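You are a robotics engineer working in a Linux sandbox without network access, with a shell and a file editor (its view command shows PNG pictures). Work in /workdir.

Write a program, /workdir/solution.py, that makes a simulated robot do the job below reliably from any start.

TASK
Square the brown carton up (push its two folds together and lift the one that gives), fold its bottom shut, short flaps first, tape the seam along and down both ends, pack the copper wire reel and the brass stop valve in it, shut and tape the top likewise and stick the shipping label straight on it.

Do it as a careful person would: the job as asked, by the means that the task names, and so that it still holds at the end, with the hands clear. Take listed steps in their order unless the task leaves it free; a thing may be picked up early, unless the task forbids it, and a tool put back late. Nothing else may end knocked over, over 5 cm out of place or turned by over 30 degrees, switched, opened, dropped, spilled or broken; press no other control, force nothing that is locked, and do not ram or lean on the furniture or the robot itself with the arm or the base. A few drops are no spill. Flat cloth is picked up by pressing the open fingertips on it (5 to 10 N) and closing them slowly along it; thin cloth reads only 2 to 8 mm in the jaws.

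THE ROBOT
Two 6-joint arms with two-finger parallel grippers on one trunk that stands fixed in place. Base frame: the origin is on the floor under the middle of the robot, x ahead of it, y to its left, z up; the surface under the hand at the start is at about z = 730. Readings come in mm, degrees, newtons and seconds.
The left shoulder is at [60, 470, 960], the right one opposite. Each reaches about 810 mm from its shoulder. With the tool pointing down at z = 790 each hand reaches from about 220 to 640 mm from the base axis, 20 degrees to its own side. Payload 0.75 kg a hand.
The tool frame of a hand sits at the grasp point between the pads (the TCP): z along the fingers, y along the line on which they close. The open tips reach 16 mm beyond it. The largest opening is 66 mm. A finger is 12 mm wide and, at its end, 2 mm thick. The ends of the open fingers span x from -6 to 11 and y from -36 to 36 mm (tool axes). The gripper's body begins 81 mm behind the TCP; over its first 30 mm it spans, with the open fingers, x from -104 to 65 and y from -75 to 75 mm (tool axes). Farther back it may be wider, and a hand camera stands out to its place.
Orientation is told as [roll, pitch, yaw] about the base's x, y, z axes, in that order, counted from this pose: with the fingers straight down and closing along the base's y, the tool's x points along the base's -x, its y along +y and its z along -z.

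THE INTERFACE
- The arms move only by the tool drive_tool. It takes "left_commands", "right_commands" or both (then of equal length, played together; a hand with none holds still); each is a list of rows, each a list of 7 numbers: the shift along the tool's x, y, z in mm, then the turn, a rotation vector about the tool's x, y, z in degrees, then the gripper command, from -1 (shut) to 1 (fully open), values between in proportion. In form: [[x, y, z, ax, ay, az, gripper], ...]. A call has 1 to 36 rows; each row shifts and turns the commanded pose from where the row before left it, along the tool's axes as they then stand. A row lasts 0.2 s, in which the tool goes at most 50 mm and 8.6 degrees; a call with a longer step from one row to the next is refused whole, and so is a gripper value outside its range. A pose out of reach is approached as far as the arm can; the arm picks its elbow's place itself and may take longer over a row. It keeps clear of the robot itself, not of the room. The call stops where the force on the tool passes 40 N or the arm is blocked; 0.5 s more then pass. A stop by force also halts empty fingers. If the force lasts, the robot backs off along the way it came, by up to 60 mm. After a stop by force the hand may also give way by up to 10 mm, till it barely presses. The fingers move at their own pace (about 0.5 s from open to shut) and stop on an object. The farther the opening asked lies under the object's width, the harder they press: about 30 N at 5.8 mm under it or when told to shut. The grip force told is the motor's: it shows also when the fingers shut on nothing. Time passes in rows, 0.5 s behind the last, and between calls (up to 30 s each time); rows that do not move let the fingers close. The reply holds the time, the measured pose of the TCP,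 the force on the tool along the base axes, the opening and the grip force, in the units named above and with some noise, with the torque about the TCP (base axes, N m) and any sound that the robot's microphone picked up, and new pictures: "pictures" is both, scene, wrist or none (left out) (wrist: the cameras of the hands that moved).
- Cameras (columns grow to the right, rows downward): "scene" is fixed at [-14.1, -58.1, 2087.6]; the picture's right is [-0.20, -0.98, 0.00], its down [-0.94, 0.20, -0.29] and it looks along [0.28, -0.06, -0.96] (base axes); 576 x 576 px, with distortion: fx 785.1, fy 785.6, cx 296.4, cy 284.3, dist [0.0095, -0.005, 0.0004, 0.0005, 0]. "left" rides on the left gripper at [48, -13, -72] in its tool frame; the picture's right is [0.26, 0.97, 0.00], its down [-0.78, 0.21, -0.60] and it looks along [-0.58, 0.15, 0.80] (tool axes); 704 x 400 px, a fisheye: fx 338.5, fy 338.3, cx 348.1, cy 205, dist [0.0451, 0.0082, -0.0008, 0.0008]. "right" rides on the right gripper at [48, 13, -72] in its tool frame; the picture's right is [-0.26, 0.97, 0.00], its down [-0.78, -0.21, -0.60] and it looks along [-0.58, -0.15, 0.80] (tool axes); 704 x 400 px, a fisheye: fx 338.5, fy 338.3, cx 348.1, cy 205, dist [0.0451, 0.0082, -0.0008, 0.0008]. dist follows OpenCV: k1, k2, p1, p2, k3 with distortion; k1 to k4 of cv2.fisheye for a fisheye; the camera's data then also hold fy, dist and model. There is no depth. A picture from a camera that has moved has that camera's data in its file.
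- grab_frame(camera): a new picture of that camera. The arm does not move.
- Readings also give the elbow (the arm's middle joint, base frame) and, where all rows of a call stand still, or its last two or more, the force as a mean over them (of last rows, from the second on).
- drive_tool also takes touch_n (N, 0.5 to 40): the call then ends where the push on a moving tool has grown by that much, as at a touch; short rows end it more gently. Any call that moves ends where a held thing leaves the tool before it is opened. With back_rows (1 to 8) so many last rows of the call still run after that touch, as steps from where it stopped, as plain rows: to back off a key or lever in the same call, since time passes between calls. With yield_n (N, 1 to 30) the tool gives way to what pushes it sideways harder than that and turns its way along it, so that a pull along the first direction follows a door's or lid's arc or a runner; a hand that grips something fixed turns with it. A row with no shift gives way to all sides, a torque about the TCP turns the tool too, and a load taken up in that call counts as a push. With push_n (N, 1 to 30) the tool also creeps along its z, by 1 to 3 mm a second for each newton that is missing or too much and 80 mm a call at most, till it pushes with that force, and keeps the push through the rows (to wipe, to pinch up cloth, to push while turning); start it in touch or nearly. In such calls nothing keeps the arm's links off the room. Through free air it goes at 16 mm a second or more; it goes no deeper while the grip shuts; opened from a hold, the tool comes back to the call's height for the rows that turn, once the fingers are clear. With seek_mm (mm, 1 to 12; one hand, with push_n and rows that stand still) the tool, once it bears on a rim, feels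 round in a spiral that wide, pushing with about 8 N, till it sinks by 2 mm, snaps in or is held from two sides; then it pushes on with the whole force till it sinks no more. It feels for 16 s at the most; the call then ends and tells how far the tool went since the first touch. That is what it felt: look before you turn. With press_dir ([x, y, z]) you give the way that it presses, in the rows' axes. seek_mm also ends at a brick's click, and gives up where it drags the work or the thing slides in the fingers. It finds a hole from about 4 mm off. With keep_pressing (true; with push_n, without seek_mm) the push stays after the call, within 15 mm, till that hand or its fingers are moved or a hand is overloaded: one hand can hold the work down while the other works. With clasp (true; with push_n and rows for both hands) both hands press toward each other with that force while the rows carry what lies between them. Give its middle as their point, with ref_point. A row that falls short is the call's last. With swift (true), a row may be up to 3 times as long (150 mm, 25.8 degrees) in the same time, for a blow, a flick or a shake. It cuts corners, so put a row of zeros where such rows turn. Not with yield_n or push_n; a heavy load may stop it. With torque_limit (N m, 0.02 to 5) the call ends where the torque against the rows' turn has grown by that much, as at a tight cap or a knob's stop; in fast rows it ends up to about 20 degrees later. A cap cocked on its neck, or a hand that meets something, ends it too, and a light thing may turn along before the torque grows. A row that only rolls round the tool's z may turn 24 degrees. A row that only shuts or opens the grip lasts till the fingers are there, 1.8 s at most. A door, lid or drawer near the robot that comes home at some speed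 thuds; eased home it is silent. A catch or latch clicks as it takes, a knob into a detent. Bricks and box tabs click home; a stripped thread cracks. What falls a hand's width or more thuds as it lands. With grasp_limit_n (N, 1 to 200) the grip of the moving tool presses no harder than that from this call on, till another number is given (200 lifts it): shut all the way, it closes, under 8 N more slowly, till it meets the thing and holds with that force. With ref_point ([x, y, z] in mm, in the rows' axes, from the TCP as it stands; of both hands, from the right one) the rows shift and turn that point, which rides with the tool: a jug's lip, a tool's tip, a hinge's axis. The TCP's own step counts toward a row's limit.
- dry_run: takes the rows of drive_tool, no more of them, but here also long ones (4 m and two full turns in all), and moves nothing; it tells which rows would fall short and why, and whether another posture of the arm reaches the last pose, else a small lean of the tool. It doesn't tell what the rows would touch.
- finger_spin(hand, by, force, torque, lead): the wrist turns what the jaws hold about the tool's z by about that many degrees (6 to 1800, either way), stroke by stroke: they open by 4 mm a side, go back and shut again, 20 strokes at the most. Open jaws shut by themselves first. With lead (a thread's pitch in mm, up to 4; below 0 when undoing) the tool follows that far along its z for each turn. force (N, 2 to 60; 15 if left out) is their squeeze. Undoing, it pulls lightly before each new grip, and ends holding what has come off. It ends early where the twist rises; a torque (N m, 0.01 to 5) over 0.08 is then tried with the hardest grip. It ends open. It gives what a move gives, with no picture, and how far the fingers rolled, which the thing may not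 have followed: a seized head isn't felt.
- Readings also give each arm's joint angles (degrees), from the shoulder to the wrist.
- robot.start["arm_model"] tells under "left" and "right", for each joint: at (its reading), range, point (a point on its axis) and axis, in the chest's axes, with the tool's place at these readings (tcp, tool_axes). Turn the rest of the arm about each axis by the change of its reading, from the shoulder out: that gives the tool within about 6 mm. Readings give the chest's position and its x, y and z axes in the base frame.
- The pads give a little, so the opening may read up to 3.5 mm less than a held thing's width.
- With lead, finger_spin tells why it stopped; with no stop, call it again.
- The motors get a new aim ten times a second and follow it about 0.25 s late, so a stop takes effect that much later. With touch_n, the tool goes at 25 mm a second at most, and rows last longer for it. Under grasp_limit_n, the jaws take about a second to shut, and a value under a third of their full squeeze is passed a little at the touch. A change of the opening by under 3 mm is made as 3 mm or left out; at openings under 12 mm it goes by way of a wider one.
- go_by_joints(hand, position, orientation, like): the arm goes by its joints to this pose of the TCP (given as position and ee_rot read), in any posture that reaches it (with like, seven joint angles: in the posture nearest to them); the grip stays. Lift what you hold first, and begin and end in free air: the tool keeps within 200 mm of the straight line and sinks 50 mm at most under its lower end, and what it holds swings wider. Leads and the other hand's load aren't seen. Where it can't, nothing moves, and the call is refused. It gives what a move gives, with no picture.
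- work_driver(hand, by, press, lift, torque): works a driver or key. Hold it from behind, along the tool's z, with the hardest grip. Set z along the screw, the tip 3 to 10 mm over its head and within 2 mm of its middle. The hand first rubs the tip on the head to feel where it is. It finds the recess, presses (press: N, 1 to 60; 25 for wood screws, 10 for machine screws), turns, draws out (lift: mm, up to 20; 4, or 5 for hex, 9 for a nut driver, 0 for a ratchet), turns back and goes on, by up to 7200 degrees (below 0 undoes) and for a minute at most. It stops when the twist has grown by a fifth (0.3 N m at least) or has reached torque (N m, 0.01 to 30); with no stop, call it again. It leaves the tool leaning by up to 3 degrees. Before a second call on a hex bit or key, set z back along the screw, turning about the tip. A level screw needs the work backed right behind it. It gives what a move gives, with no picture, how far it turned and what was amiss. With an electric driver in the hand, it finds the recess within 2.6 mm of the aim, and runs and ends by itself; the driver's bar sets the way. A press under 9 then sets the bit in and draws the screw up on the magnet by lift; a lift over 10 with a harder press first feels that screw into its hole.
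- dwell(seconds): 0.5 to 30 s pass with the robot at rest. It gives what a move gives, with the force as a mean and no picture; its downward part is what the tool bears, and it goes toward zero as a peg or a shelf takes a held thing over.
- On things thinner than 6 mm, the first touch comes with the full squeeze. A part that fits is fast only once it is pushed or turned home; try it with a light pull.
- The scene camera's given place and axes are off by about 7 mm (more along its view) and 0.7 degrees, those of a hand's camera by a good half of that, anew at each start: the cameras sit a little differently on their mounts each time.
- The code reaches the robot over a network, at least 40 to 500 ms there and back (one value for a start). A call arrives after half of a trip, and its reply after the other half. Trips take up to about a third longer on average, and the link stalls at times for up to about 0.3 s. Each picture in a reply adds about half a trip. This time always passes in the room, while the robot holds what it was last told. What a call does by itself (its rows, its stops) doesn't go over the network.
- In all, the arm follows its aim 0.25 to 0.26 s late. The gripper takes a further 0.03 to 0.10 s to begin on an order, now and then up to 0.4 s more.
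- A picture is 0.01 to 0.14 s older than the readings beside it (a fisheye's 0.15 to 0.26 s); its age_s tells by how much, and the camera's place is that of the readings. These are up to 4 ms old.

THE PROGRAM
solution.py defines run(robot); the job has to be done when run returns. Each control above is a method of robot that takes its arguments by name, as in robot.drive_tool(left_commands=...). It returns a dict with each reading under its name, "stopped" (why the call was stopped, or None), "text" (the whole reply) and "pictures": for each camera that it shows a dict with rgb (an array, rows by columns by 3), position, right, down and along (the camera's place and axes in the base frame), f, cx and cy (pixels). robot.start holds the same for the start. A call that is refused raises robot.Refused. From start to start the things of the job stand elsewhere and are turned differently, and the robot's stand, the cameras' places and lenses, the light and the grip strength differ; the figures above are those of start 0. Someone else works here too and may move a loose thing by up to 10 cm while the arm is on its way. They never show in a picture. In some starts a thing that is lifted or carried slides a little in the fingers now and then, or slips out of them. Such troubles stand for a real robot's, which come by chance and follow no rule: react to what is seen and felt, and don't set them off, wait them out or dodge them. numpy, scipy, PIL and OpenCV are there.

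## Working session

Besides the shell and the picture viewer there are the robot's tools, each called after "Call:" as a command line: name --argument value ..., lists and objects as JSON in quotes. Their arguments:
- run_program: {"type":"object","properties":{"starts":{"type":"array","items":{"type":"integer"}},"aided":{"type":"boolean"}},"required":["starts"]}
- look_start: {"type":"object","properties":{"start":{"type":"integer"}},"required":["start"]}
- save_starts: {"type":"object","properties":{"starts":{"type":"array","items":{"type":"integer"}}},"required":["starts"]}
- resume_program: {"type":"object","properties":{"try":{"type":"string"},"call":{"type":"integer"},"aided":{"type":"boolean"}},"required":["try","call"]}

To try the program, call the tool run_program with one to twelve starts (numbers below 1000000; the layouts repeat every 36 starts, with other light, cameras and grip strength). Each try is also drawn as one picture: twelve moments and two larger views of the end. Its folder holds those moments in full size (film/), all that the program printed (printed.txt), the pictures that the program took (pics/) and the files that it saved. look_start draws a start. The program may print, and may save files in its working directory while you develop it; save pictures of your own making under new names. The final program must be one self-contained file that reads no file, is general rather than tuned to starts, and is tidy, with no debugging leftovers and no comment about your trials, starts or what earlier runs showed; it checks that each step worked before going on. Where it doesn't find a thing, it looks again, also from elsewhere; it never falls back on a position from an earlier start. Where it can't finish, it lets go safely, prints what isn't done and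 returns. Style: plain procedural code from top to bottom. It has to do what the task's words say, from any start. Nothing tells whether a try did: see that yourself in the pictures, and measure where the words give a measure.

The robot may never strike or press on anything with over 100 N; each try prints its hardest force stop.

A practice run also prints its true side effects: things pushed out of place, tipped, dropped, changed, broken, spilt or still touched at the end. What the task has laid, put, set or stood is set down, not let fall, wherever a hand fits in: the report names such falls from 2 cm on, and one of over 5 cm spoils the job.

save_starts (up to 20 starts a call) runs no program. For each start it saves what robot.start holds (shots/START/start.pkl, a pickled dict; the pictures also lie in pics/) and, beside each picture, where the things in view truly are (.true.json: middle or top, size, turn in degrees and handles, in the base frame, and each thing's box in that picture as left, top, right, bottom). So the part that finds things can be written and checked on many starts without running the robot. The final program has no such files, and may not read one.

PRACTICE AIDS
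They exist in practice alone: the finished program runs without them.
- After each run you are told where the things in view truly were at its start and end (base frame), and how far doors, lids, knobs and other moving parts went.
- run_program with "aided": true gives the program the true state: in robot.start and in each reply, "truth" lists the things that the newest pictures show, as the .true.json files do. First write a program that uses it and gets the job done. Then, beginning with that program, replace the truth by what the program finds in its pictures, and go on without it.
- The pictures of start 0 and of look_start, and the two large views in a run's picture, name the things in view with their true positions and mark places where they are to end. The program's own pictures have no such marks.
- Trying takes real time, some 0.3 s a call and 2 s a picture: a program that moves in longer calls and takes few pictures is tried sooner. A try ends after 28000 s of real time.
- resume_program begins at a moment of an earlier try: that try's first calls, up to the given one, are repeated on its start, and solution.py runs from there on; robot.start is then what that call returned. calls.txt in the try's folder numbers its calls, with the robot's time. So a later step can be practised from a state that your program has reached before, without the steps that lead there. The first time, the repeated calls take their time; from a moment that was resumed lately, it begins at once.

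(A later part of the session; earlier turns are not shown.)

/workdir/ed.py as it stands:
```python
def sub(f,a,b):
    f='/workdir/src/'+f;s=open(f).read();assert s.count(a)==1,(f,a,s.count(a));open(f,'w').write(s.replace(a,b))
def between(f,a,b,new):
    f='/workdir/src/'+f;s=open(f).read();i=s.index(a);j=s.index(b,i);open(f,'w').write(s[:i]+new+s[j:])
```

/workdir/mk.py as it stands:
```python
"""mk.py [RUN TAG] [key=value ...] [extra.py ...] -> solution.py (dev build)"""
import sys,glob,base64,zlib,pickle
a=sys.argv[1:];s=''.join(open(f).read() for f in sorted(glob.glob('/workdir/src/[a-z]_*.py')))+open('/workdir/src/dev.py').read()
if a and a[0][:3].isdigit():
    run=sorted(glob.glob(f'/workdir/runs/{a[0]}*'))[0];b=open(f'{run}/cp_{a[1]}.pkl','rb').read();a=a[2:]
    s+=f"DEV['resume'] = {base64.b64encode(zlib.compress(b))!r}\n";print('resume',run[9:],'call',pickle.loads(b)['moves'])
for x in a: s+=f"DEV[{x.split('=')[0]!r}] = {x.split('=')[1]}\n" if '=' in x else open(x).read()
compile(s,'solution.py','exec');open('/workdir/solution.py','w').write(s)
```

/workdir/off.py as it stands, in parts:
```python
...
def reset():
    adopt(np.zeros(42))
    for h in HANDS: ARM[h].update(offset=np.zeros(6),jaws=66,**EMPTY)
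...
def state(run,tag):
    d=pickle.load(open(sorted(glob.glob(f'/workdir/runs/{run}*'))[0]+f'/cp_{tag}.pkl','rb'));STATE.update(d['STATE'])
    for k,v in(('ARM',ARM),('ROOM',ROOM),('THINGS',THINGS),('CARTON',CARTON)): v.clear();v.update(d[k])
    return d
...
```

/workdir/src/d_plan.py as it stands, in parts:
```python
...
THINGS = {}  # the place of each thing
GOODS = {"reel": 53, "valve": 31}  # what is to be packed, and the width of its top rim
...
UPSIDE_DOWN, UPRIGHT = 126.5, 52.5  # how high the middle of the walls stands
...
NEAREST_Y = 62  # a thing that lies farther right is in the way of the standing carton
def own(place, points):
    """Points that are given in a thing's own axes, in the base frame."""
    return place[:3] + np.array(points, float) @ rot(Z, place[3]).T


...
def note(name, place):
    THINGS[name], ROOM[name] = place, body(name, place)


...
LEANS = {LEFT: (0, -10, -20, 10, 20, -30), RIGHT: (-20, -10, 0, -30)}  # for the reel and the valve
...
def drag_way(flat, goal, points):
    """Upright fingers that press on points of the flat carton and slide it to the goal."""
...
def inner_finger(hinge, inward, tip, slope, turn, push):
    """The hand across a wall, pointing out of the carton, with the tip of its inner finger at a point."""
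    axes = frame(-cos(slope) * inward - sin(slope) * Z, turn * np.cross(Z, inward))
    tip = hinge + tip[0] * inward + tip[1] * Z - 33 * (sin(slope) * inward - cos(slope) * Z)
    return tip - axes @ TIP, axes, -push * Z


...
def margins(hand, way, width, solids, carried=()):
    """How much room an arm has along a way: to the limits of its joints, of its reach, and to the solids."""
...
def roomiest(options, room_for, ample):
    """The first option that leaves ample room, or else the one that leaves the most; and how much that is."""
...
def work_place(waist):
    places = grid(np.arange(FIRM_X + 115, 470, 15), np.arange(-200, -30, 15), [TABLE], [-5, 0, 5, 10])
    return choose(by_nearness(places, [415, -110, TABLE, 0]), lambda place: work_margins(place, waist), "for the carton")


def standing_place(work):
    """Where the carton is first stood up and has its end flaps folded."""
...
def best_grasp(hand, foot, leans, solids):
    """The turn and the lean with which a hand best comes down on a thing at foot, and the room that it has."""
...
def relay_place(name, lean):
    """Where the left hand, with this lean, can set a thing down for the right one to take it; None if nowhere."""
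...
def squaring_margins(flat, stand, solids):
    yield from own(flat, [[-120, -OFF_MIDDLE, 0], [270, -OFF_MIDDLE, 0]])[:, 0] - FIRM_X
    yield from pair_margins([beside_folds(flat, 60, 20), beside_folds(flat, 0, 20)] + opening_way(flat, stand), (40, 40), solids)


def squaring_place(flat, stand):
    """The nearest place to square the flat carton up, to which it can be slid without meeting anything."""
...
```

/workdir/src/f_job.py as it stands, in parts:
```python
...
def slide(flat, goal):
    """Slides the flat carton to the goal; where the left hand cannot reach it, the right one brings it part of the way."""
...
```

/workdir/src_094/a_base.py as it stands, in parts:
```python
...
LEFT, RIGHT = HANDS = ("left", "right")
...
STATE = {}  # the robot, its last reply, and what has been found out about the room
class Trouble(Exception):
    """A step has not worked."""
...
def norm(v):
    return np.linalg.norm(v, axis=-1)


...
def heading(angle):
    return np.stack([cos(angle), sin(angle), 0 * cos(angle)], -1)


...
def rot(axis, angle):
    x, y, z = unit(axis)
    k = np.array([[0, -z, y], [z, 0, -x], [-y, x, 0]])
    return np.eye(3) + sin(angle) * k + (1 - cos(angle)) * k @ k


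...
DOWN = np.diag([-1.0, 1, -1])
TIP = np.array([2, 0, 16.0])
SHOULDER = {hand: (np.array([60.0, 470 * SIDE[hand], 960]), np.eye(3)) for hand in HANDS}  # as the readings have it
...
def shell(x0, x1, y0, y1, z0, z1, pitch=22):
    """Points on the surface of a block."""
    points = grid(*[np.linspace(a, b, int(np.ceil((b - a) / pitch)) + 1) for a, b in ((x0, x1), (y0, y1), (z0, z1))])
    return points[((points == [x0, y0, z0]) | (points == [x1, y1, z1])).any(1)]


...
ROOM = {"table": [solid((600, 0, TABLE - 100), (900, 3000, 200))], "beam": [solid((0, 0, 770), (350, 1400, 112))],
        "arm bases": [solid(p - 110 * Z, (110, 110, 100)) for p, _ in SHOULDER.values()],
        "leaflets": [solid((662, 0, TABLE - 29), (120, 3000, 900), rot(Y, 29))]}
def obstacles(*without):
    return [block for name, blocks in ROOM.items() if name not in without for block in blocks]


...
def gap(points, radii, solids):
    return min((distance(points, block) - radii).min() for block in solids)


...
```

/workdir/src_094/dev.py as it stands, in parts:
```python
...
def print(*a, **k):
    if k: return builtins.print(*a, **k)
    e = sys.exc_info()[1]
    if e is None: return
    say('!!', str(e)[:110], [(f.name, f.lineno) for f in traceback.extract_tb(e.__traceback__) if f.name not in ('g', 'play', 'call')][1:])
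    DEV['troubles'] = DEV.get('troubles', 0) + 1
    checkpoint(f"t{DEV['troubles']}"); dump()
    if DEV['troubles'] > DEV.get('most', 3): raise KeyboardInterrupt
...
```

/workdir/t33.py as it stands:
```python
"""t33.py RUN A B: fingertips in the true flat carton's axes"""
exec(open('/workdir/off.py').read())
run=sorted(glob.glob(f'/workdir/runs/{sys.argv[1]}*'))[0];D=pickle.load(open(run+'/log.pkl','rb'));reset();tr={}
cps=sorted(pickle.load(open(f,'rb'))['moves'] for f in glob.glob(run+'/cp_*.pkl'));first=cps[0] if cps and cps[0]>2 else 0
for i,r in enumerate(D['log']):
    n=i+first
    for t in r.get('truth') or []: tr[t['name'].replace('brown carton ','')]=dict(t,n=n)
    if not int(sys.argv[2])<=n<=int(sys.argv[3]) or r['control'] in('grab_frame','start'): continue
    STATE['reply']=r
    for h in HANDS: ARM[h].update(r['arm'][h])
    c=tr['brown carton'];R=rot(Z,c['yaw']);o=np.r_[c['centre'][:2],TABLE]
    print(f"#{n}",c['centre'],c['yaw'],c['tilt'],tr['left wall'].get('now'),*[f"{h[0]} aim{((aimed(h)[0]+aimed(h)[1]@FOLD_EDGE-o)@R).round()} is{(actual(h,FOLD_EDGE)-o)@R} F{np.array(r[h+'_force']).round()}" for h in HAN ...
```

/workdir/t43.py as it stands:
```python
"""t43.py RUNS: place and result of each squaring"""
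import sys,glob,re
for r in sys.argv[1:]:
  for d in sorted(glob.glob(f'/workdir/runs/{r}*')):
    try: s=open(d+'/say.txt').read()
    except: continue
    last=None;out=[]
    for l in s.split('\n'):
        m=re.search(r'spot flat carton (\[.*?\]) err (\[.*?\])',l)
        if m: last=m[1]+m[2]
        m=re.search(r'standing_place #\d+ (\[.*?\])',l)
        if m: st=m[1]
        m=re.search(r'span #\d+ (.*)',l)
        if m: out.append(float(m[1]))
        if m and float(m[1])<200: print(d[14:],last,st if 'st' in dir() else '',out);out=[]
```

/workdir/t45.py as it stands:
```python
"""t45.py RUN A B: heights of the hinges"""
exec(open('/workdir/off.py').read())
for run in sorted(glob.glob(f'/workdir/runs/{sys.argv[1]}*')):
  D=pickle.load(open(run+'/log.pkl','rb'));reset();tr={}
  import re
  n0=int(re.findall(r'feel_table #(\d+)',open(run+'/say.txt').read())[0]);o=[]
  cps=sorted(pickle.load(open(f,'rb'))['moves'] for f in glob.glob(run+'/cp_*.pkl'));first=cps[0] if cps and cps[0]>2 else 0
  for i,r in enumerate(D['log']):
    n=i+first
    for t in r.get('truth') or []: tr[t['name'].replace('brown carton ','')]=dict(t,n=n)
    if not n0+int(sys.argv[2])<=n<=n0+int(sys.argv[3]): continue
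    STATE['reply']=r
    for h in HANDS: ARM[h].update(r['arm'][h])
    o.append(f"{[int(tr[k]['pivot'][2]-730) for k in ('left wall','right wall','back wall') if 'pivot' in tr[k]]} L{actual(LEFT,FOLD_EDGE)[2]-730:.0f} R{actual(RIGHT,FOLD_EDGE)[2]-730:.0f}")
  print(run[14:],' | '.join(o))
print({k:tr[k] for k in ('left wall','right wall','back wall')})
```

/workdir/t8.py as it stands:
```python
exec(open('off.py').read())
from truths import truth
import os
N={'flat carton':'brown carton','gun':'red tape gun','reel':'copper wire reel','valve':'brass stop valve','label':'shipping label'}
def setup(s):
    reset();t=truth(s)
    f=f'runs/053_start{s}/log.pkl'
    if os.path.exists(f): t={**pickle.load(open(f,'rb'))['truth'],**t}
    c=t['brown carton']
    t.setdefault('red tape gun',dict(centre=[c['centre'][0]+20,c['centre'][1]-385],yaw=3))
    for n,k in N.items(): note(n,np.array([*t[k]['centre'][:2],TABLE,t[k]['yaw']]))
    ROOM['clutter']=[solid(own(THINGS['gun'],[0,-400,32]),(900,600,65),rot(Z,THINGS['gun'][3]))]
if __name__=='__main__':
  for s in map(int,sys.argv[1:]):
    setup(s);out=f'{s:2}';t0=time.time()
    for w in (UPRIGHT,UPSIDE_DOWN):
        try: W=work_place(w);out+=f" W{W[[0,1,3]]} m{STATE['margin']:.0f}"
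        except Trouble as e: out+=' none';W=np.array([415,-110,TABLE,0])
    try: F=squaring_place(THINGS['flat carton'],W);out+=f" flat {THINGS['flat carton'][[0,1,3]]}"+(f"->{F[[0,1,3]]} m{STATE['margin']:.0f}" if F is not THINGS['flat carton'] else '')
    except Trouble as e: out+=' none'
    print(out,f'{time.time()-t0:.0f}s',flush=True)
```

View /workdir/runs/097_start19/film.png

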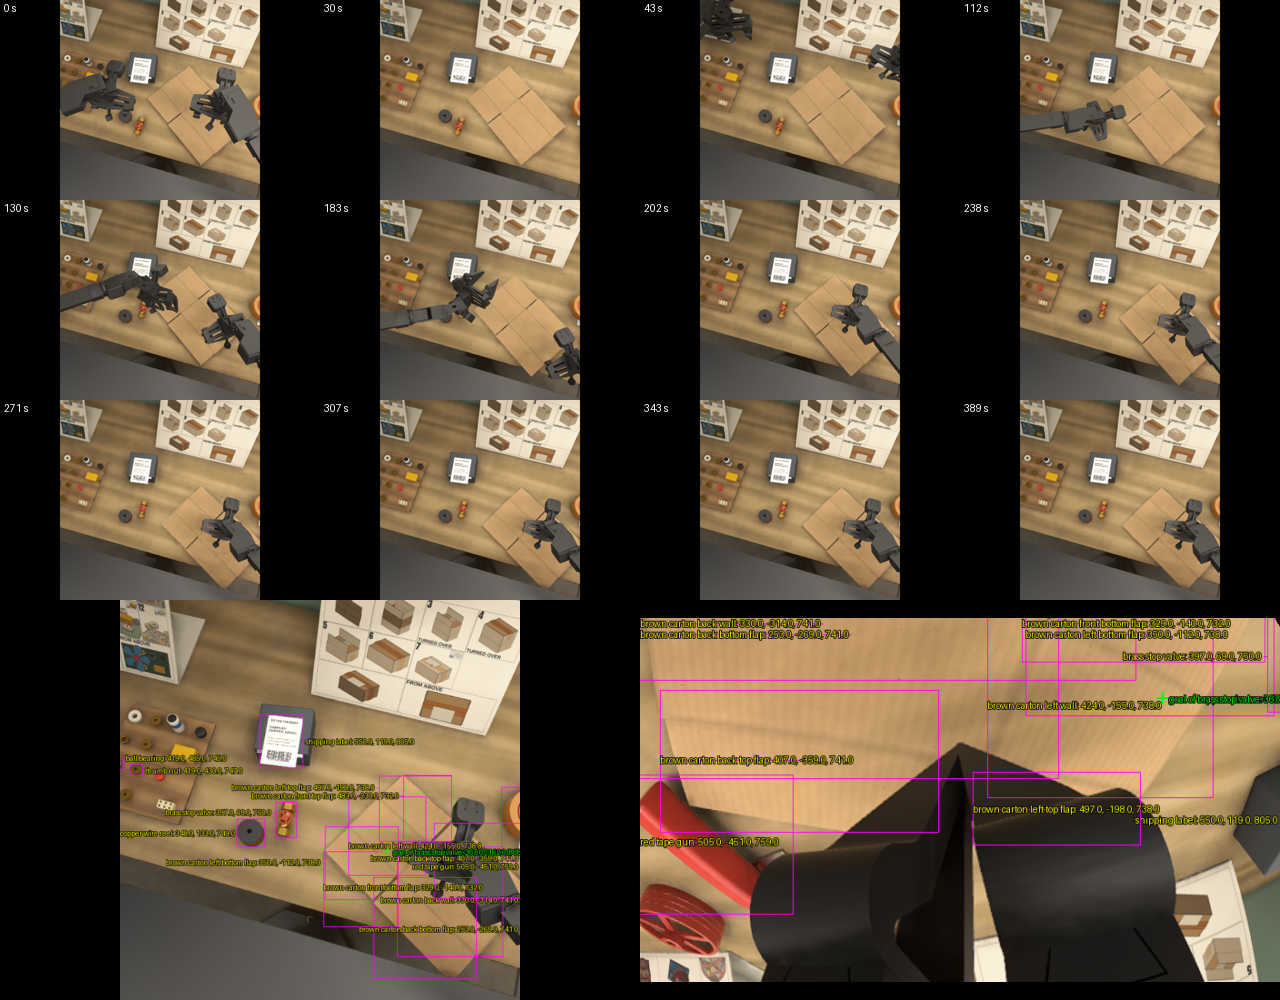

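```bash
cd /workdir && cat t11.py; cat off.py; cat truths.py
```

```text
exec(open('t8.py').read().split('if __name__')[0])
np.set_printoptions(precision=0)
def relay(name):
    g,m=best_grasp(LEFT,THINGS[name],LEANS[LEFT],obstacles('table',name));o=f" {name[0]}{THINGS[name][:2]} L{g and g[1]} m{m:.0f}"
    f=relay_place(name,g[1]);note(name,f);return o+f">{f[:2]}m{STATE['margin']:.0f}"
for s in map(int,sys.argv[1:]):
    setup(s);t0=time.time();o=f'{s:2}';ROOM.pop('carton',0)
    try:
        for name in('reel','valve'):
            if THINGS[name][1]<NEAREST_Y: o+=relay(name)
        W=work_place(UPSIDE_DOWN);o+=f" W{STATE['margin']:.0f}";S=standing_place(W);o+=f" S{STATE['margin']:.0f}"
        F=squaring_place(THINGS['flat carton'],S);o+=f" F{STATE['margin']:.0f}";del ROOM['flat carton']
        P=packing_place(W);o+=f" P{P[[0,1,3]]}{STATE['margin']:.0f}"
        note_carton(place=P,waist=UPRIGHT,shear=0,flaps=np.array([0,0,-26.,-26]),lying=False)
        for name in sorted(("reel", "valve"), key=lambda name: norm(THINGS[name][:3] - SHOULDER[RIGHT][0])):
            g,m=best_grasp(RIGHT,THINGS[name],LEANS[RIGHT],obstacles('table',name));o+=f" |"
            if m<10:
                o+=relay(name);g,m=best_grasp(RIGHT,THINGS[name],LEANS[RIGHT],obstacles('table',name))
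            o+=f" R{g[1]} m{m:.0f}";del ROOM[name]
    except Exception as e: o+=f' {e}'
    print(o,f"{time.time()-t0:.0f}s",flush=True)
"""offline helpers: exec this, then V=load(run)"""
import glob,json,pickle,sys,time
for f in sorted(glob.glob('/workdir/src/[a-z]_*.py')): exec(compile(open(f).read(),f,'exec'))
np.set_printoptions(precision=1,suppress=True,linewidth=200)
def reset():
    adopt(np.zeros(42))
    for h in HANDS: ARM[h].update(offset=np.zeros(6),jaws=66,**EMPTY)
def load(run,errors=None):
    reset();D=pickle.load(open(f'/workdir/runs/{run}/log.pkl','rb'));V=[];truth={};pics={}
    if errors is not None: adopt(errors)
    for f in sorted(glob.glob(f'/workdir/runs/{run}/pics/*.json')):
        if 'true' in f: continue
        c=json.load(open(f));pics[(f.split('_')[-1][:-5],*np.round(c['position'],1),c['age_s'])]=f[:-5]+'.png'
    for i,r in enumerate(D['log']):
        if 'left_position' in r: STATE['reply']=r
        for t in r.get('truth') or []: truth[t['name'].replace('brown carton ','')]=t
        if r['control']!='grab_frame': continue
        for n,p in r['pics'].items():
            f=pics[(n,*np.round(p['position'],1),p['age_s'])]
            u,_,v=np.linalg.svd(np.column_stack([p['right'],p['down'],p['along']]))
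            for h in HANDS: ARM[h]['carried']=r['arm'][h]['carried']
            V.append(settle_view(dict(p,rgb=cv2.imread(f)[:,:,::-1].copy(),camera=n,maps={},given=(np.array(p['position']),u@v),joints={h:read_joints(h) for h in HANDS},jaws={h:opening(h) for h in HANDS},file=f,index=i,truth=dict(truth))))
    return V,truth
def sheet(tiles,cols,scale=1,out='/workdir/v/m.png'):
    tiles=[np.dstack([t]*3) if t.ndim==2 else t for t in tiles]
    h=max(t.shape[0] for t in tiles);w=max(t.shape[1] for t in tiles);W=np.zeros((h*((len(tiles)+cols-1)//cols),w*cols,3),np.uint8)
    for k,t in enumerate(tiles): W[k//cols*h:k//cols*h+t.shape[0],k%cols*w:k%cols*w+t.shape[1]]=t
    cv2.imwrite(out,cv2.resize(W[:,:,::-1],None,fx=scale,fy=scale,interpolation=cv2.INTER_AREA))
def state(run,tag):
    d=pickle.load(open(sorted(glob.glob(f'/workdir/runs/{run}*'))[0]+f'/cp_{tag}.pkl','rb'));STATE.update(d['STATE'])
    for k,v in(('ARM',ARM),('ROOM',ROOM),('THINGS',THINGS),('CARTON',CARTON)): v.clear();v.update(d[k])
    return d
_roomiest=roomiest
def roomiest(*a):
    r=_roomiest(*a);STATE['margin']=r[1];return r
import json,pickle,sys
def truth(s):
    out={}
    for c in ['scene','left','right']:
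        d=json.load(open(f'/workdir/shots/{s}/pics/000_{c}.true.json'))
        for t in d['things']:
            out.setdefault(t['name'],t)
    if 'brown carton' not in out:
        import numpy as np
        w=out.get('brown carton back wall') or out['brown carton left wall'];ax=-np.array(w['axis']);u=np.array([ax[1],-ax[0],0])
        c=np.array(w['pivot'])-(260 if 'back' in w['name'] else 40)*u
        out['brown carton']=dict(name='brown carton',centre=[c[0],c[1],732.],size=[220,101,4],yaw=float(np.degrees(np.arctan2(u[1],u[0]))),tilt=0)
    return out
if __name__=='__main__':
    names={}
    for s in range(36):
        T=truth(s)
        st=pickle.load(open(f'/workdir/shots/{s}/start.pkl','rb'))
        print('--',s, st['left_position'],st['right_position'],st['chest position'], st['pictures']['scene']['position'])
        for n in T:
            names[n]=names.get(n,0)+1
        for n,t in T.items():
            if n in('brown carton','copper wire reel','brass stop valve','shipping label','label feeder','brown carton inside') or 'tape' in n:
                print('   ',n,t.get('centre',t.get('top')),t.get('size'),t.get('yaw'),t.get('handles',''))
    print(names)
```

```bash
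cd /workdir && python3 mk.py stop=2 most=0 && sed -n 1,25p t8.py; cat > t46.py <<'EOF'
exec(open('/workdir/off.py').read())
np.set_printoptions(precision=0)
reset();state('097_start19','t1')
goal=np.array([380,-180,730,-105.])
for flat in np.array([[485,-91,730,-126.],[400,-184,730,-121.]]):
  for g in (goal,):
    print('flat',flat,'goal',g)
    for hand,xs in ((LEFT,(-50,-90,-100)),(RIGHT,(120,180,220))):
      for x in xs:
        o=[]
        for y in (60,0,-35,-90,-115):
            m=list(margins(hand,drag_way(flat,g,{hand:(x,y)})[hand],0,obstacles('table','flat carton')))
            o.append(f"{m[0]:.0f}/{m[1]:.0f}/{min(m[2:],default=0):.0f}")
        print(hand,x,o)
EOF
export OMP_NUM_THREADS=1 OPENBLAS_NUM_THREADS=1; python3 t46.py
```

```text
exec(open('off.py').read())
from truths import truth
import os
N={'flat carton':'brown carton','gun':'red tape gun','reel':'copper wire reel','valve':'brass stop valve','label':'shipping label'}
def setup(s):
    reset();t=truth(s)
    f=f'runs/053_start{s}/log.pkl'
    if os.path.exists(f): t={**pickle.load(open(f,'rb'))['truth'],**t}
    c=t['brown carton']
    t.setdefault('red tape gun',dict(centre=[c['centre'][0]+20,c['centre'][1]-385],yaw=3))
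    for n,k in N.items(): note(n,np.array([*t[k]['centre'][:2],TABLE,t[k]['yaw']]))
    ROOM['clutter']=[solid(own(THINGS['gun'],[0,-400,32]),(900,600,65),rot(Z,THINGS['gun'][3]))]
if __name__=='__main__':
  for s in map(int,sys.argv[1:]):
    setup(s);out=f'{s:2}';t0=time.time()
    for w in (UPRIGHT,UPSIDE_DOWN):
        try: W=work_place(w);out+=f" W{W[[0,1,3]]} m{STATE['margin']:.0f}"
        except Trouble as e: out+=' none';W=np.array([415,-110,TABLE,0])
    try: F=squaring_place(THINGS['flat carton'],W);out+=f" flat {THINGS['flat carton'][[0,1,3]]}"+(f"->{F[[0,1,3]]} m{STATE['margin']:.0f}" if F is not THINGS['flat carton'] else '')
    except Trouble as e: out+=' none'
    print(out,f'{time.time()-t0:.0f}s',flush=True)
flat [ 485.  -91.  730. -126.] goal [ 380. -180.  730. -105.]
left -50 ['-125/-1/0', '-66/-1/0', '-39/-1/0', '-4/-1/0', '10/12/19']
left -90 ['-118/-1/0', '-59/-1/0', '-24/-1/0', '27/35/6', '42/52/5']
left -100 ['-116/-1/0', '-57/-1/0', '-23/-1/0', '31/40/1', '50/59/3']
right 120 ['150/60/55', '169/60/56', '177/60/57', '185/60/16', '185/57/-4']
right 180 ['203/60/44', '226/60/50', '235/58/54', '243/39/1', '244/32/-4']
right 220 ['238/60/21', '263/60/37', '273/49/43', '282/26/-4', '283/17/-4']
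flat [ 400. -184.  730. -121.] goal [ 380. -180.  730. -105.]
left -50 ['-140/-1/0', '-87/-1/0', '-56/-1/0', '-9/-1/0', '11/13/30']
left -90 ['-124/-1/0', '-69/-1/0', '-38/-1/0', '11/12/29', '32/41/36']
left -100 ['-120/-1/0', '-65/-1/0', '-34/-1/0', '15/19/31', '37/46/37']
right 120 ['238/60/62', '282/60/64', '300/60/62', '314/60/14', '317/58/-5']
right 180 ['271/60/44', '320/60/50', '346/54/31', '370/39/-5', '374/32/-5']
right 220 ['289/60/21', '341/48/37', '370/38/11', '407/24/-5', '411/17/-21']
```

```bash
cd /workdir && cat > x.py <<'EOF'
from ed import *
between('d_plan.py','def drag_way(','def inner_finger(','''def drag_way(hand, flat, goal, point):
    """Upright fingers that press on a point of the flat carton and slide it to the goal."""
    places = np.linspace(flat, goal, 5)
    rows = [(flat, 90, 0), (flat, 20, 0), (flat, 10, 3), *[(place, 10, 10) for place in places], (goal, 10, 0), (goal, 90, 0)]
    axes = rot(np.cross(Z, SHOULDER[hand][0] - flat[:3]), 7) @ DOWN
    return [(own(place, [*point, height]) - axes @ TIP, axes, -press * Z) for place, height, press in rows]


''')
s=open('/workdir/src/d_plan.py').read()
s+='''

def sliding_ways(flat, goal):
    """Where the flat carton is slid next, and the hands' ways. If both cannot get at it, the right one brings it nearer."""
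    def best_way(hand, goal, points):
        return roomiest([drag_way(hand, flat, goal, point) for point in points],
                        lambda way: margins(hand, way, 0, obstacles("table", "flat carton")), 8)

    left, left_room = best_way(LEFT, goal, [(x, y) for y in (0, -35, -90, -110) for x in (-50, -90)])
    right, right_room = best_way(RIGHT, goal, [(x, y) for y in (0, -35, 35) for x in (220, 180, 150)])
    shift = np.r_[own(goal, 75 * X) - own(flat, 75 * X), 0]
    if min(left_room, right_room) > 5 * (norm(shift) > 20):
        return goal, {LEFT: left, RIGHT: right}
    partway = flat + shift * np.clip(50 / (norm(shift) + 1), 0.5, 1)
    right = best_way(RIGHT, partway, [(75, 0), (120, 0)])[0]
    if right is None:
        raise Trouble("there is no room to slide the carton")
    return partway, {RIGHT: right}
'''
open('/workdir/src/d_plan.py','w').write(s)
between('f_job.py','def slide(flat, goal):','    for hand in ways:\n        set_jaws','''def slide(flat, goal):
    goal, ways = sliding_ways(flat, goal)
''')
EOF
python3 x.py; cat > t47.py <<'EOF'
"""t47.py STARTS [seed]: the slides that make_room would make"""
exec(open('t8.py').read().split('if __name__')[0])
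np.set_printoptions(precision=0)
rng=np.random.default_rng(1)
for s in map(int,sys.argv[2:]):
    setup(s);t0=time.time();o=f'{s:2}';ROOM.pop('carton',0)
    try:
        for name in GOODS:
            if THINGS[name][1]<NEAREST_Y:
                g,m=best_grasp(LEFT,THINGS[name],LEANS[LEFT],obstacles('table',name));f=relay_place(name,g[1])
                if f is not None: note(name,np.r_[f[:3],THINGS[name][3]])
        S=standing_place(work_place(UPSIDE_DOWN));flat=THINGS['flat carton'];goal=None
        if int(sys.argv[1]):
            for _ in range(200):
                f=flat+np.r_[rng.uniform(30,100)*heading(rng.uniform(0,360)),rng.uniform(-15,15)]
                if gap(own(f,shell(-112,262,-127,127,7,7)),0,obstacles('table','flat carton'))>3 and own(f,75*X)[0]>330: flat=f;note('flat carton',f);break
        o+=f" {flat[[0,1,3]]}"
        for _ in range(7):
            if min(squaring_margins(flat,S,obstacles('table','flat carton')))>10: break
            if goal is None: goal=squaring_place(flat,S);o+=f" goal{goal[[0,1,3]]} m{STATE['margin']:.0f}"
            if norm((goal-flat)*[1,1,0,3])<8: break
            flat,w=sliding_ways(flat,goal);o+=' '+''.join(h[0] for h in w);note('flat carton',flat)
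        else: o+=' FAIL'
    except Exception as e: o+=f' FAIL {e}'
    print(o,f"{time.time()-t0:.0f}s",flush=True)
EOF
export OMP_NUM_THREADS=1 OPENBLAS_NUM_THREADS=1; (python3 t47.py 0 $(seq 0 17) > v/a.txt &  python3 t47.py 0 $(seq 18 35) > v/b.txt; wait); cat v/a.txt v/b.txt; python3 mk.py stop=2 most=0
```

```text
 0 [ 443. -163.  -92.] goal[ 370. -160.  -85.] m15 lr 10s
 1 [470.  20. -90.] goal[440.  10. -95.] m15 lr 1s
 2 [473. -80. -76.] goal[ 420. -100. -100.] m15 lr 18s
 3 [ 389. -171.  -86.] goal[ 390. -150.  -90.] m15 lr 2s
 4 [ 420. -130.  -90.] goal[ 380. -150. -100.] m12 lr 21s
 5 [462. -60. -88.] goal[ 420. -100. -100.] m15 lr 5s
 6 [ 420. -130.  -90.] goal[ 390. -150.  -95.] m13 lr 18s
 7 [ 386. -125.  -81.] goal[ 380. -100.  -90.] m15 lr 3s
 8 [ 493. -123. -104.] goal[ 390. -170. -105.] m15 lr 13s
 9 [ 435.  -54. -103.] goal[350. -70. -90.] m15 lr 7s
10 [ 357. -122.  -93.] goal[ 400. -120. -105.] m15 lr 5s
11 [420. -80. -90.] goal[ 440. -130. -100.] m1 lr 16s
12 [352. -12. -73.] goal[380.  10. -95.] m8 lr 50s
13 [408. -43. -94.] goal[390. -60. -95.] m15 lr 1s
14 [420. -80. -90.] goal[ 400. -120.  -95.] m10 lr 14s
15 [495. -60. -90.] goal[ 400. -130. -105.] m15 lr 21s
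16 [ 456. -146.  -78.] goal[ 330. -150.  -90.] m15 r lr 31s
17 [470. -80. -90.] goal[ 430. -100. -100.] m15 lr 2s
18 [ 419.  -87. -117.] goal[ 360. -120. -100.] m12 lr 18s
19 [ 491.  -92. -126.] goal[ 400. -150. -105.] m15 lr 9s
20 [367.  21. -93.] goal[320.  20. -90.] m15 lr 11s
21 [ 491. -135.  -99.] goal[ 330. -170.  -80.] m8 r r lr 41s
22 [396. -64. -78.] goal[ 400.  -70. -100.] m15 lr 15s
23 [ 340. -155.  -75.] goal[ 310. -170.  -90.] m9 lr 10s
24 [ 335. -224.  -94.] 3s
25 [ 499. -182. -120.] goal[ 410. -170. -100.] m15 r lr 4s
26 [377.  26. -78.] 0s
27 [ 456. -102.  -83.] goal[ 320. -120.  -90.] m15 lr 21s
28 [ 356.  -21. -110.] goal[370.   0. -65.] m15 lr 26s
29 [ 374.  -53. -101.] goal[ 320. -110.  -90.] m10 lr 12s
30 [420. -80. -90.] goal[ 360. -120. -100.] m11 lr 16s
31 [ 392. -129.  -59.] 0s
32 [ 401. -149.  -77.] goal[ 360. -140.  -70.] m15 lr 6s
33 [403. -37. -91.] goal[330. -10. -85.] m13 lr 19s
34 FAIL 'NoneType' object is not subscriptable 0s
35 [ 350. -131.  -94.] goal[ 370. -110.  -65.] m15 lr 18s
```

Call:
run_program --starts '[13,15,17,19]' --aided true

```text
start 13: the program ran to its end; ended at 168 s after 62 calls; force stops 0; side effects: none; picture: runs/098_start13/film.png
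truly, at the start (base frame, mm): brown carton middle [408.0, -43.0, 732.0], turned -94.0 degrees; copper wire reel middle [331.0, 189.0, 749.0], turned -27.0 degrees; brown carton inside top [363.0, -40.0, 808.0], turned -94.0 degrees; brass stop valve middle [443.0, 182.0, 750.0], turned -67.0 degrees; shipping label middle [548.0, 258.0, 805.0], turned -122.0 degrees; brown carton front bottom flap middle [319.0, -37.0, 732.0], turned to 0.0 degrees (shut 90.0, open 0.0); brown carton left bottom flap middle [326.0, -2.0, 738.0], turned to 0.0 degrees (shut 90.0, open 0.0); terminal block middle [407.0, 383.0, 748.0], turned -90.0 degrees; brown carton back bottom flap middle [308.0, -186.0, 741.0], turned to 0.0 degrees (shut 90.0, open 0.0); label feeder middle [570.0, 245.0, 767.0], turned -122.0 degrees; brown carton left wall middle [410.0, -8.0, 738.0], turned to 2.0 degrees (shut 90.0, open 0.0); brown carton back wall middle [396.0, -193.0, 741.0], turned to 178.0 degrees (shut 90.0, open 0.0); shaft cap middle [469.0, 425.0, 746.0], turned -90.0 degrees; terminal cover middle [531.0, 386.0, 751.0], turned -90.0 degrees; thumb nut middle [407.0, 480.0, 747.0], turned 90.0 degrees; brown carton left top flap middle [495.0, -15.0, 738.0], turned to 0.0 degrees (shut 90.0, open 0.0)
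truly, at the end (base frame, mm): brown carton middle [350.0, -58.0, 856.0], turned -154.0 degrees; copper wire reel middle [331.0, 189.0, 749.0], turned -27.0 degrees; brown carton inside top [384.0, -127.0, 901.0], turned -154.0 degrees; brass stop valve middle [443.0, 182.0, 750.0], turned -67.0 degrees; shipping label middle [548.0, 258.0, 805.0], turned -122.0 degrees; brown carton front bottom flap middle [350.0, -58.0, 945.0], turned to -0.0 degrees (shut 90.0, open 0.0); brown carton right bottom flap middle [295.0, -170.0, 941.0], turned to -0.0 degrees (shut 90.0, open 0.0); brown carton back bottom flap middle [440.0, -183.0, 945.0], turned to 0.0 degrees (shut 90.0, open 0.0); brown carton left bottom flap middle [496.0, -71.0, 941.0], turned to 0.0 degrees (shut 90.0, open 0.0); brown carton right wall middle [295.0, -170.0, 856.0], turned to 99.9 degrees (shut 90.0, open 0.0); brown carton back wall middle [440.0, -183.0, 856.0], turned to 80.1 degrees (shut 90.0, open 0.0); brown carton left wall middle [496.0, -71.0, 856.0], turned to 99.9 degrees (shut 90.0, open 0.0); brown carton right top flap middle [295.0, -170.0, 772.0], turned to 0.3 degrees (shut 90.0, open 0.0); brown carton front top flap middle [350.0, -58.0, 768.0], turned to 0.5 degrees (shut 90.0, open 0.0); brown carton back top flap middle [440.0, -183.0, 768.0], turned to 0.0 degrees (shut 90.0, open 0.0); brown carton left top flap middle [496.0, -71.0, 772.0], turned to 0.0 degrees (shut 90.0, open 0.0)
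truly, parts that move: brown carton front bottom flap turns from 90 (shut) to 0 (open) degrees: 0 at the start, 0 to 0 on the way, -0 at the end; brown carton left bottom flap turns from 90 (shut) to 0 (open) degrees: 0 at the start, 0 to 0 on the way, 0 at the end; brown carton back bottom flap turns from 90 (shut) to 0 (open) degrees: 0 at the start, 0 to 0 on the way, 0 at the end; brown carton left wall turns from 90 (shut) to 0 (open) degrees: 2 at the start, 2 to 135 on the way, 99.9 at the end; brown carton back wall turns from 90 (shut) to 0 (open) degrees: 178 at the start, 45 to 178 on the way, 80.1 at the end; brown carton left top flap turns from 90 (shut) to 0 (open) degrees: 0 at the start, 0 to 0 on the way, 0 at the end; brown carton back top flap turns from 90 (shut) to 0 (open) degrees: 0 at the start, 0 to 0 on the way, 0 at the end; brown carton front top flap turns from 90 (shut) to 0 (open) degrees: 0 at the start, 0 to 0.5 on the way, 0.5 at the end

start 15: the program ran to its end; ended at 213 s after 79 calls; force stops 0; side effects: none; picture: runs/098_start15/film.png
truly, at the start (base frame, mm): copper wire reel middle [297.0, 229.0, 749.0], turned 164.0 degrees; brown carton inside top [451.0, -60.0, 808.0], turned -90.0 degrees; brass stop valve middle [330.0, 86.0, 750.0], turned -7.0 degrees; shipping label middle [555.0, 148.0, 805.0], turned -78.0 degrees; brown carton back bottom flap middle [407.0, -210.0, 741.0], turned to 0.0 degrees (shut 90.0, open 0.0); brown carton front bottom flap middle [407.0, -60.0, 732.0], turned to 0.0 degrees (shut 90.0, open 0.0); brown carton left bottom flap middle [411.0, -25.0, 738.0], turned to 0.0 degrees (shut 90.0, open 0.0); brown carton back wall middle [495.0, -210.0,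 741.0], turned to 178.0 degrees (shut 90.0, open 0.0); brown carton left wall middle [496.0, -25.0, 738.0], turned to 2.0 degrees (shut 90.0, open 0.0); terminal block middle [357.0, 333.0, 748.0], turned -90.0 degrees; brown carton back top flap middle [584.0, -210.0, 741.0], turned to 0.0 degrees (shut 90.0, open 0.0); brown carton front top flap middle [585.0, -60.0, 732.0], turned to 0.0 degrees (shut 90.0, open 0.0); brown carton left top flap middle [581.0, -25.0, 738.0], turned to 0.0 degrees (shut 90.0, open 0.0); terminal cover middle [481.0, 336.0, 751.0], turned -90.0 degrees; shaft cap middle [419.0, 375.0, 746.0], turned -90.0 degrees; label feeder middle [580.0, 154.0, 767.0], turned -78.0 degrees
truly, at the end (base frame, mm): brown carton middle [399.0, -167.0, 732.0], turned -94.0 degrees; copper wire reel middle [297.0, 229.0, 749.0], turned 164.0 degrees; brown carton inside top [355.0, -163.0, 808.0], turned -94.0 degrees; brass stop valve middle [330.0, 86.0, 750.0], turned -7.0 degrees; shipping label middle [555.0, 148.0, 805.0], turned -78.0 degrees; brown carton left wall middle [402.0, -132.0, 738.0], turned to 2.0 degrees (shut 90.0, open 0.0); brown carton left bottom flap middle [318.0, -125.0, 738.0], turned to 0.1 degrees (shut 90.0, open 0.0); brown carton back wall middle [388.0, -316.0, 741.0], turned to 178.0 degrees (shut 90.0, open 0.0); brown carton back bottom flap middle [299.0, -309.0, 741.0], turned to 0.0 degrees (shut 90.0, open 0.0); brown carton left top flap middle [487.0, -138.0, 738.0], turned to 0.0 degrees (shut 90.0, open 0.0); brown carton front bottom flap middle [311.0, -160.0, 732.0], turned to 0.2 degrees (shut 90.0, open 0.0); brown carton front top flap middle [488.0, -173.0, 732.0], turned to 0.0 degrees (shut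 90.0, open 0.0); brown carton back top flap middle [476.0, -323.0, 741.0], turned to 0.0 degrees (shut 90.0, open 0.0); red tape gun middle [503.0, -486.0, 759.0], turned -6.0 degrees; label feeder middle [580.0, 154.0, 767.0], turned -78.0 degrees; carton leaflet middle [735.0, -176.0, 863.0], turned -95.0 degrees
truly, parts that move: brown carton back bottom flap turns from 90 (shut) to 0 (open) degrees: 0 at the start, 0 to 0 on the way, 0 at the end; brown carton front bottom flap turns from 90 (shut) to 0 (open) degrees: 0 at the start, 0 to 0.2 on the way, 0.2 at the end; brown carton left bottom flap turns from 90 (shut) to 0 (open) degrees: 0 at the start, 0 to 0.1 on the way, 0.1 at the end; brown carton back wall turns from 90 (shut) to 0 (open) degrees: 178 at the start, 177.8 to 178 on the way, 178 at the end; brown carton left wall turns from 90 (shut) to 0 (open) degrees: 2 at the start, 2 to 2.1 on the way, 2 at the end; brown carton back top flap turns from 90 (shut) to 0 (open) degrees: 0 at the start, 0 to 0 on the way, 0 at the end; brown carton front top flap turns from 90 (shut) to 0 (open) degrees: 0 at the start, 0 to 0 on the way, 0 at the end; brown carton left top flap turns from 90 (shut) to 0 (open) degrees: 0 at the start, 0 to 0 on the way, 0 at the end

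start 17: the program ran to its end; ended at 187 s after 76 calls; force stops 0; side effects: none; picture: runs/098_start17/film.png
truly, at the start (base frame, mm): brown carton middle [470.0, -80.0, 732.0], turned -90.0 degrees; copper wire reel middle [327.0, 241.0, 749.0], turned -43.0 degrees; brown carton inside top [425.0, -80.0, 808.0], turned -90.0 degrees; brass stop valve middle [321.0, 79.0, 750.0], turned 32.0 degrees; shipping label middle [565.0, 155.0, 805.0], turned -90.0 degrees; brown carton front bottom flap middle [381.0, -80.0, 732.0], turned to 0.0 degrees (shut 90.0, open 0.0); brown carton left bottom flap middle [385.0, -45.0, 738.0], turned to 0.0 degrees (shut 90.0, open 0.0); brown carton back bottom flap middle [381.0, -230.0, 741.0], turned to 0.0 degrees (shut 90.0, open 0.0); brown carton left wall middle [470.0, -45.0, 738.0], turned to 2.0 degrees (shut 90.0, open 0.0); brown carton back wall middle [470.0, -230.0, 741.0], turned to 178.0 degrees (shut 90.0, open 0.0); terminal block middle [407.0, 333.0, 748.0], turned -90.0 degrees; brown carton left top flap middle [555.0, -45.0, 738.0], turned to 0.0 degrees (shut 90.0, open 0.0); brown carton front top flap middle [559.0, -80.0, 732.0], turned to 0.0 degrees (shut 90.0, open 0.0); shaft cap middle [469.0, 375.0, 746.0], turned -90.0 degrees; terminal cover middle [531.0, 336.0, 751.0], turned -90.0 degrees; label feeder middle [591.0, 155.0, 767.0], turned -90.0 degrees
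truly, at the end (base frame, mm): brown carton middle [348.0, -62.0, 856.0], turned -153.0 degrees; copper wire reel middle [327.0, 241.0, 749.0], turned -43.0 degrees; brown carton inside top [382.0, -131.0, 901.0], turned -153.0 degrees; brass stop valve middle [321.0, 79.0, 750.0], turned 32.0 degrees; shipping label middle [565.0, 155.0, 805.0], turned -90.0 degrees; brown carton front bottom flap middle [348.0, -62.0, 945.0], turned to 0.1 degrees (shut 90.0, open 0.0); brown carton right bottom flap middle [293.0, -174.0, 941.0], turned to 0.0 degrees (shut 90.0, open 0.0); brown carton back bottom flap middle [439.0, -186.0, 945.0], turned to 0.0 degrees (shut 90.0, open 0.0); brown carton left bottom flap middle [493.0, -74.0, 941.0], turned to 0.0 degrees (shut 90.0, open 0.0); brown carton right wall middle [294.0, -175.0, 856.0], turned to 99.6 degrees (shut 90.0, open 0.0); brown carton back wall middle [439.0, -186.0, 856.0], turned to 80.4 degrees (shut 90.0, open 0.0); brown carton left wall middle [493.0, -74.0, 856.0], turned to 99.6 degrees (shut 90.0, open 0.0); brown carton right top flap middle [293.0, -174.0, 772.0], turned to 0.1 degrees (shut 90.0, open 0.0); brown carton front top flap middle [348.0, -62.0, 768.0], turned to 0.4 degrees (shut 90.0, open 0.0); brown carton back top flap middle [439.0, -186.0, 768.0], turned to 0.1 degrees (shut 90.0, open 0.0); brown carton left top flap middle [493.0, -74.0, 772.0], turned to 0.0 degrees (shut 90.0, open 0.0)
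truly, parts that move: brown carton front bottom flap turns from 90 (shut) to 0 (open) degrees: 0 at the start, 0 to 0.1 on the way, 0.1 at the end; brown carton left bottom flap turns from 90 (shut) to 0 (open) degrees: 0 at the start, 0 to 0 on the way, 0 at the end; brown carton back bottom flap turns from 90 (shut) to 0 (open) degrees: 0 at the start, 0 to 0 on the way, 0 at the end; brown carton left wall turns from 90 (shut) to 0 (open) degrees: 2 at the start, 2 to 135 on the way, 99.6 at the end; brown carton back wall turns from 90 (shut) to 0 (open) degrees: 178 at the start, 45 to 178 on the way, 80.4 at the end; brown carton left top flap turns from 90 (shut) to 0 (open) degrees: 0 at the start, 0 to 0 on the way, 0 at the end; brown carton front top flap turns from 90 (shut) to 0 (open) degrees: 0 at the start, 0 to 0.4 on the way, 0.4 at the end; brown carton back top flap turns from 90 (shut) to 0 (open) degrees: 0 at the start, 0 to 0.1 on the way, 0.1 at the end

start 19: the program ran to its end; ended at 317 s after 105 calls; force stops 0; side effects: none; picture: runs/098_start19/film.png
truly, at the start (base frame, mm): copper wire reel middle [348.0, 133.0, 749.0], turned 59.0 degrees; brown carton inside top [455.0, -66.0, 808.0], turned -126.0 degrees; brass stop valve middle [324.0, 62.0, 750.0], turned 177.0 degrees; shipping label middle [550.0, 119.0, 805.0], turned -82.0 degrees; brown carton back wall middle [404.0, -214.0, 741.0], turned to 178.0 degrees (shut 90.0, open 0.0); brown carton back bottom flap middle [332.0, -162.0, 741.0], turned to 0.0 degrees (shut 90.0, open 0.0); brown carton left bottom flap middle [443.0, -14.0, 738.0], turned to 0.0 degrees (shut 90.0, open 0.0); brown carton back top flap middle [476.0,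 -265.0, 741.0], turned to 0.0 degrees (shut 90.0, open 0.0); brown carton front bottom flap middle [419.0, -40.0, 732.0], turned to 0.0 degrees (shut 90.0, open 0.0); terminal block middle [357.0, 333.0, 748.0], turned -90.0 degrees; label feeder middle [576.0, 122.0, 767.0], turned -82.0 degrees; brown carton left wall middle [512.0, -63.0, 738.0], turned to 2.0 degrees (shut 90.0, open 0.0); brown carton front top flap middle [563.0, -144.0, 732.0], turned to 0.0 degrees (shut 90.0, open 0.0); terminal cover middle [481.0, 336.0, 751.0], turned -90.0 degrees; brown carton left top flap middle [581.0, -113.0, 738.0], turned to 0.0 degrees (shut 90.0, open 0.0); shaft cap middle [419.0, 375.0, 746.0], turned -90.0 degrees
truly, at the end (base frame, mm): brown carton middle [333.0, -65.0, 856.0], turned -149.0 degrees; copper wire reel middle [348.0, 133.0, 749.0], turned 59.0 degrees; brown carton inside top [373.0, -131.0, 901.0], turned -149.0 degrees; brass stop valve middle [396.0, 69.0, 750.0], turned -174.0 degrees; shipping label middle [550.0, 119.0, 805.0], turned -82.0 degrees; brown carton front bottom flap middle [333.0, -66.0, 945.0], turned to 0.5 degrees (shut 90.0, open 0.0); brown carton right bottom flap middle [288.0, -182.0, 941.0], turned to 0.1 degrees (shut 90.0, open 0.0); brown carton back bottom flap middle [434.0, -181.0, 945.0], turned to 0.0 degrees (shut 90.0, open 0.0); brown carton left bottom flap middle [479.0, -65.0, 941.0], turned to 0.4 degrees (shut 90.0, open 0.0); brown carton right wall middle [289.0, -182.0, 856.0], turned to 99.8 degrees (shut 90.0, open 0.0); brown carton back wall middle [434.0, -181.0, 856.0], turned to 80.2 degrees (shut 90.0, open 0.0); brown carton left wall middle [479.0, -65.0, 856.0], turned to 99.8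 degrees (shut 90.0, open 0.0); brown carton right top flap middle [288.0, -182.0, 772.0], turned to -0.0 degrees (shut 90.0, open 0.0); brown carton front top flap middle [333.0, -65.0, 768.0], turned to 0.1 degrees (shut 90.0, open 0.0); brown carton back top flap middle [434.0, -181.0, 768.0], turned to -0.0 degrees (shut 90.0, open 0.0); brown carton left top flap middle [479.0, -65.0, 772.0], turned to 0.0 degrees (shut 90.0, open 0.0)
truly, parts that move: brown carton back wall turns from 90 (shut) to 0 (open) degrees: 178 at the start, 45 to 178 on the way, 80.2 at the end; brown carton back bottom flap turns from 90 (shut) to 0 (open) degrees: 0 at the start, 0 to 0 on the way, 0 at the end; brown carton left bottom flap turns from 90 (shut) to 0 (open) degrees: 0 at the start, 0 to 0.5 on the way, 0.4 at the end; brown carton back top flap turns from 90 (shut) to 0 (open) degrees: 0 at the start, -0.2 to 0 on the way, -0 at the end; brown carton front bottom flap turns from 90 (shut) to 0 (open) degrees: 0 at the start, 0 to 0.6 on the way, 0.5 at the end; brown carton left wall turns from 90 (shut) to 0 (open) degrees: 2 at the start, 2 to 135 on the way, 99.8 at the end; brown carton front top flap turns from 90 (shut) to 0 (open) degrees: 0 at the start, 0 to 0.1 on the way, 0.1 at the end; brown carton left top flap turns from 90 (shut) to 0 (open) degrees: 0 at the start, 0 to 0 on the way, 0 at the end
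```

```bash
cd /workdir; python3 t45.py 098 1 4 | head -4; python3 t43.py 098; grep -h "!!\|ERR" runs/098*/say.txt | cut -c1-200
```

```text
098_start13 [9, 3, 9] L5 R7 | [10, 3, 8] L5 R8 | [12, 4, 9] L7 R8 | [125, 3, 102] L26 R101
098_start15 [9, 3, 9] L5 R8 | [10, 3, 8] L5 R10 | [10, 4, 8] L6 R11 | [9, 3, 9] L39 R104
098_start17 [9, 3, 9] L5 R5 | [10, 3, 8] L5 R8 | [10, 4, 9] L5 R8 | [130, 3, 102] L32 R102
098_start19 [9, 3, 9] L5 R5 | [10, 3, 8] L5 R5 | [10, 4, 8] L5 R6 | [123, 4, 104] L24 R103
098_start13 [409. -43. -95.][1.0, 0.1, -0.7] [ 395. -125.   25.] [367.6, 339.9, 162.7]
098_start17 [ 416. -114. -103.][-0.2, -0.8, -0.2] [ 395. -125.   25.] [367.5, 338.0, 160.8]
098_start19 [ 387. -179. -105.][-3.8, -0.3, -0.4] [ 380. -125.   30.] [366.8, 337.9, 160.5]
!! the carton did not open [('erect', 1912), ('square_up', 1592)]
ERR KeyboardInterrupt() [('accomplish', 1965), ('print', 2082)]
```

```bash
cd /workdir && python3 t33.py 098_start15 70 80 | cut -c1-220; tail -12 runs/098_start15/say.txt | cut -c1-200; python3 t33.py 098_start13 47 51 | cut -c1-220
```

```text
#70 [424.0, -134.0, 732.0] -104.0 0 2.0 l aim[-124.  -19.    5.] is[-124.7  -17.5    6.5] F[-5.  6.  2.] r aim[266. -17.   5.] is[266.1 -16.    6.5] F[-3. -0.  3.] 
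#71 [424.0, -134.0, 732.0] -104.0 0 2.0 l aim[-124.  -19.    3.] is[-124.5  -17.3    4.9] F[-6.  6.  2.] r aim[266. -17.   3.] is[265.5 -15.9   4.7] F[-4. -0.  4.] 
#72 [424.0, -134.0, 732.0] -104.0 0 2.0 l aim[-124.  -19.    1.] is[-124.8  -17.7    2.9] F[-8.  7.  3.] r aim[266. -17.   1.] is[265.7 -15.5   3.3] F[-6. -3. 10.] 
#73 [424.0, -134.0, 732.0] -104.0 0 2.0 l aim[-124.  -19.   -1.] is[-124.6  -17.3    2.8] F[-6.  7.  4.] r aim[266. -17.  -1.] is[265.8 -15.1   3.1] F[-11.  -5.  21.] 
#74 [424.0, -134.0, 732.0] -104.0 0 2.0 l aim[-124.  -19.   -3.] is[-124.   -16.8    3.1] F[-4.  5.  6.] r aim[266. -17.  -1.] is[265.8 -15.    3.1] F[-10.  -5.  21.] 
#75 [424.0, -134.0, 732.0] -104.0 0 2.0 l aim[-124.  -19.   -5.] is[-124.1  -16.5    3. ] F[-9. 10. 11.] r aim[266. -17.  -1.] is[265.9 -14.9   3.1] F[-9. -4. 20.] 
#76 [424.0, -134.0, 732.0] -104.0 0 2.0 l aim[-124.  -19.    5.] is[-125.1  -17.9    5.2] F[10. -9. -4.] r aim[266. -17.   6.] is[264.6 -14.6   8.2] F[ 4.  0. -5.] 
#77 [428.0, -119.0, 732.0] -104.0 0 2.0 l aim[-109.  -19.    5.] is[-113.3  -16.     5. ] F[ 7. -6. -4.] r aim[255. -17.   7.] is[257.  -14.2   9.6] F[-3. -3. -1.] 
#78 [430.0, -117.0, 733.0] -104.0 1 2.1 l aim[-106.  -21.    4.] is[-111.7  -16.9    5.9] F[ 4. 12. -2.] r aim[264. -19.   7.] is[257.6 -17.7  10.9] F[ -4. -13.  -3.] 
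#79 [399.0, -167.0, 732.0] -94.0 0 2.0 l aim[-144.   23.    6.] is[-103.    -4.8   39.3] F[-0.  0.  1.] r aim[188. -34. 102.] is[170.3 -35.5 104.2] F[ 1.  0. -4.] 
   spot flat carton [ 428. -121.  -99.] err [-1.8, 4.3, -0.2] sc 0.56
   spot flat carton [ 428. -121.  -99.] err [-1.8, 4.3, -0.1] sc 0.54
   slide #56 w 0.0 0.0
   spot flat carton [ 423. -129. -104.] err [-1.3, 4.7, 0.3] sc 0.53
   spot flat carton [ 428. -130. -104.] err [4.2, 4.0, 0.3] sc 0.43
   feel_table #75 [1.1, 1.0]
   span #78 369.3
   span #79 282.5
!! the carton did not open [('erect', 1912), ('square_up', 1592)]
== t1 call 79 t213.3
ERR KeyboardInterrupt() [('accomplish', 1965), ('print', 2082)]
== err call 79 t213.3
#47 [408.0, -43.0, 732.0] -94.0 0 2.0 l aim[-120.  -11.    5.] is[-121.6   -8.6    9.7] F[-7.  6. 11.] r aim[270. -13.   5.] is[269.6 -13.2   7.8] F[-9. -5. 17.] 
#48 [408.0, -43.0, 732.0] -94.0 0 2.0 l aim[-120.  -11.    3.] is[-121.4   -8.5    9.7] F[-10.  12.  17.] r aim[270. -13.   5.] is[269.7 -13.2   7.7] F[-9. -5. 17.] 
#49 [408.0, -43.0, 732.0] -94.0 0 2.0 l aim[-121.  -11.    5.] is[-122.6  -10.4    4.9] F[ 6. -5. -4.] r aim[270. -13.   6.] is[269.4 -13.3   6.8] F[ 3.  0. -5.] 
#50 [410.0, -28.0, 732.0] -95.0 0 2.0 l aim[-106.  -14.    5.] is[-107.8  -13.6    4.7] F[ 4. -4. -4.] r aim[258. -10.   7.] is[260.9  -8.1   7.6] F[-4. -3.  3.] 
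#51 [411.0, -28.0, 733.0] -94.0 1 2.5 l aim[-106.  -13.    4.] is[-107.7  -11.3    6.5] F[ 3. 15. -1.] r aim[264. -15.   7.] is[259.9 -13.3   8.4] F[ -1. -16.   1.] 
```

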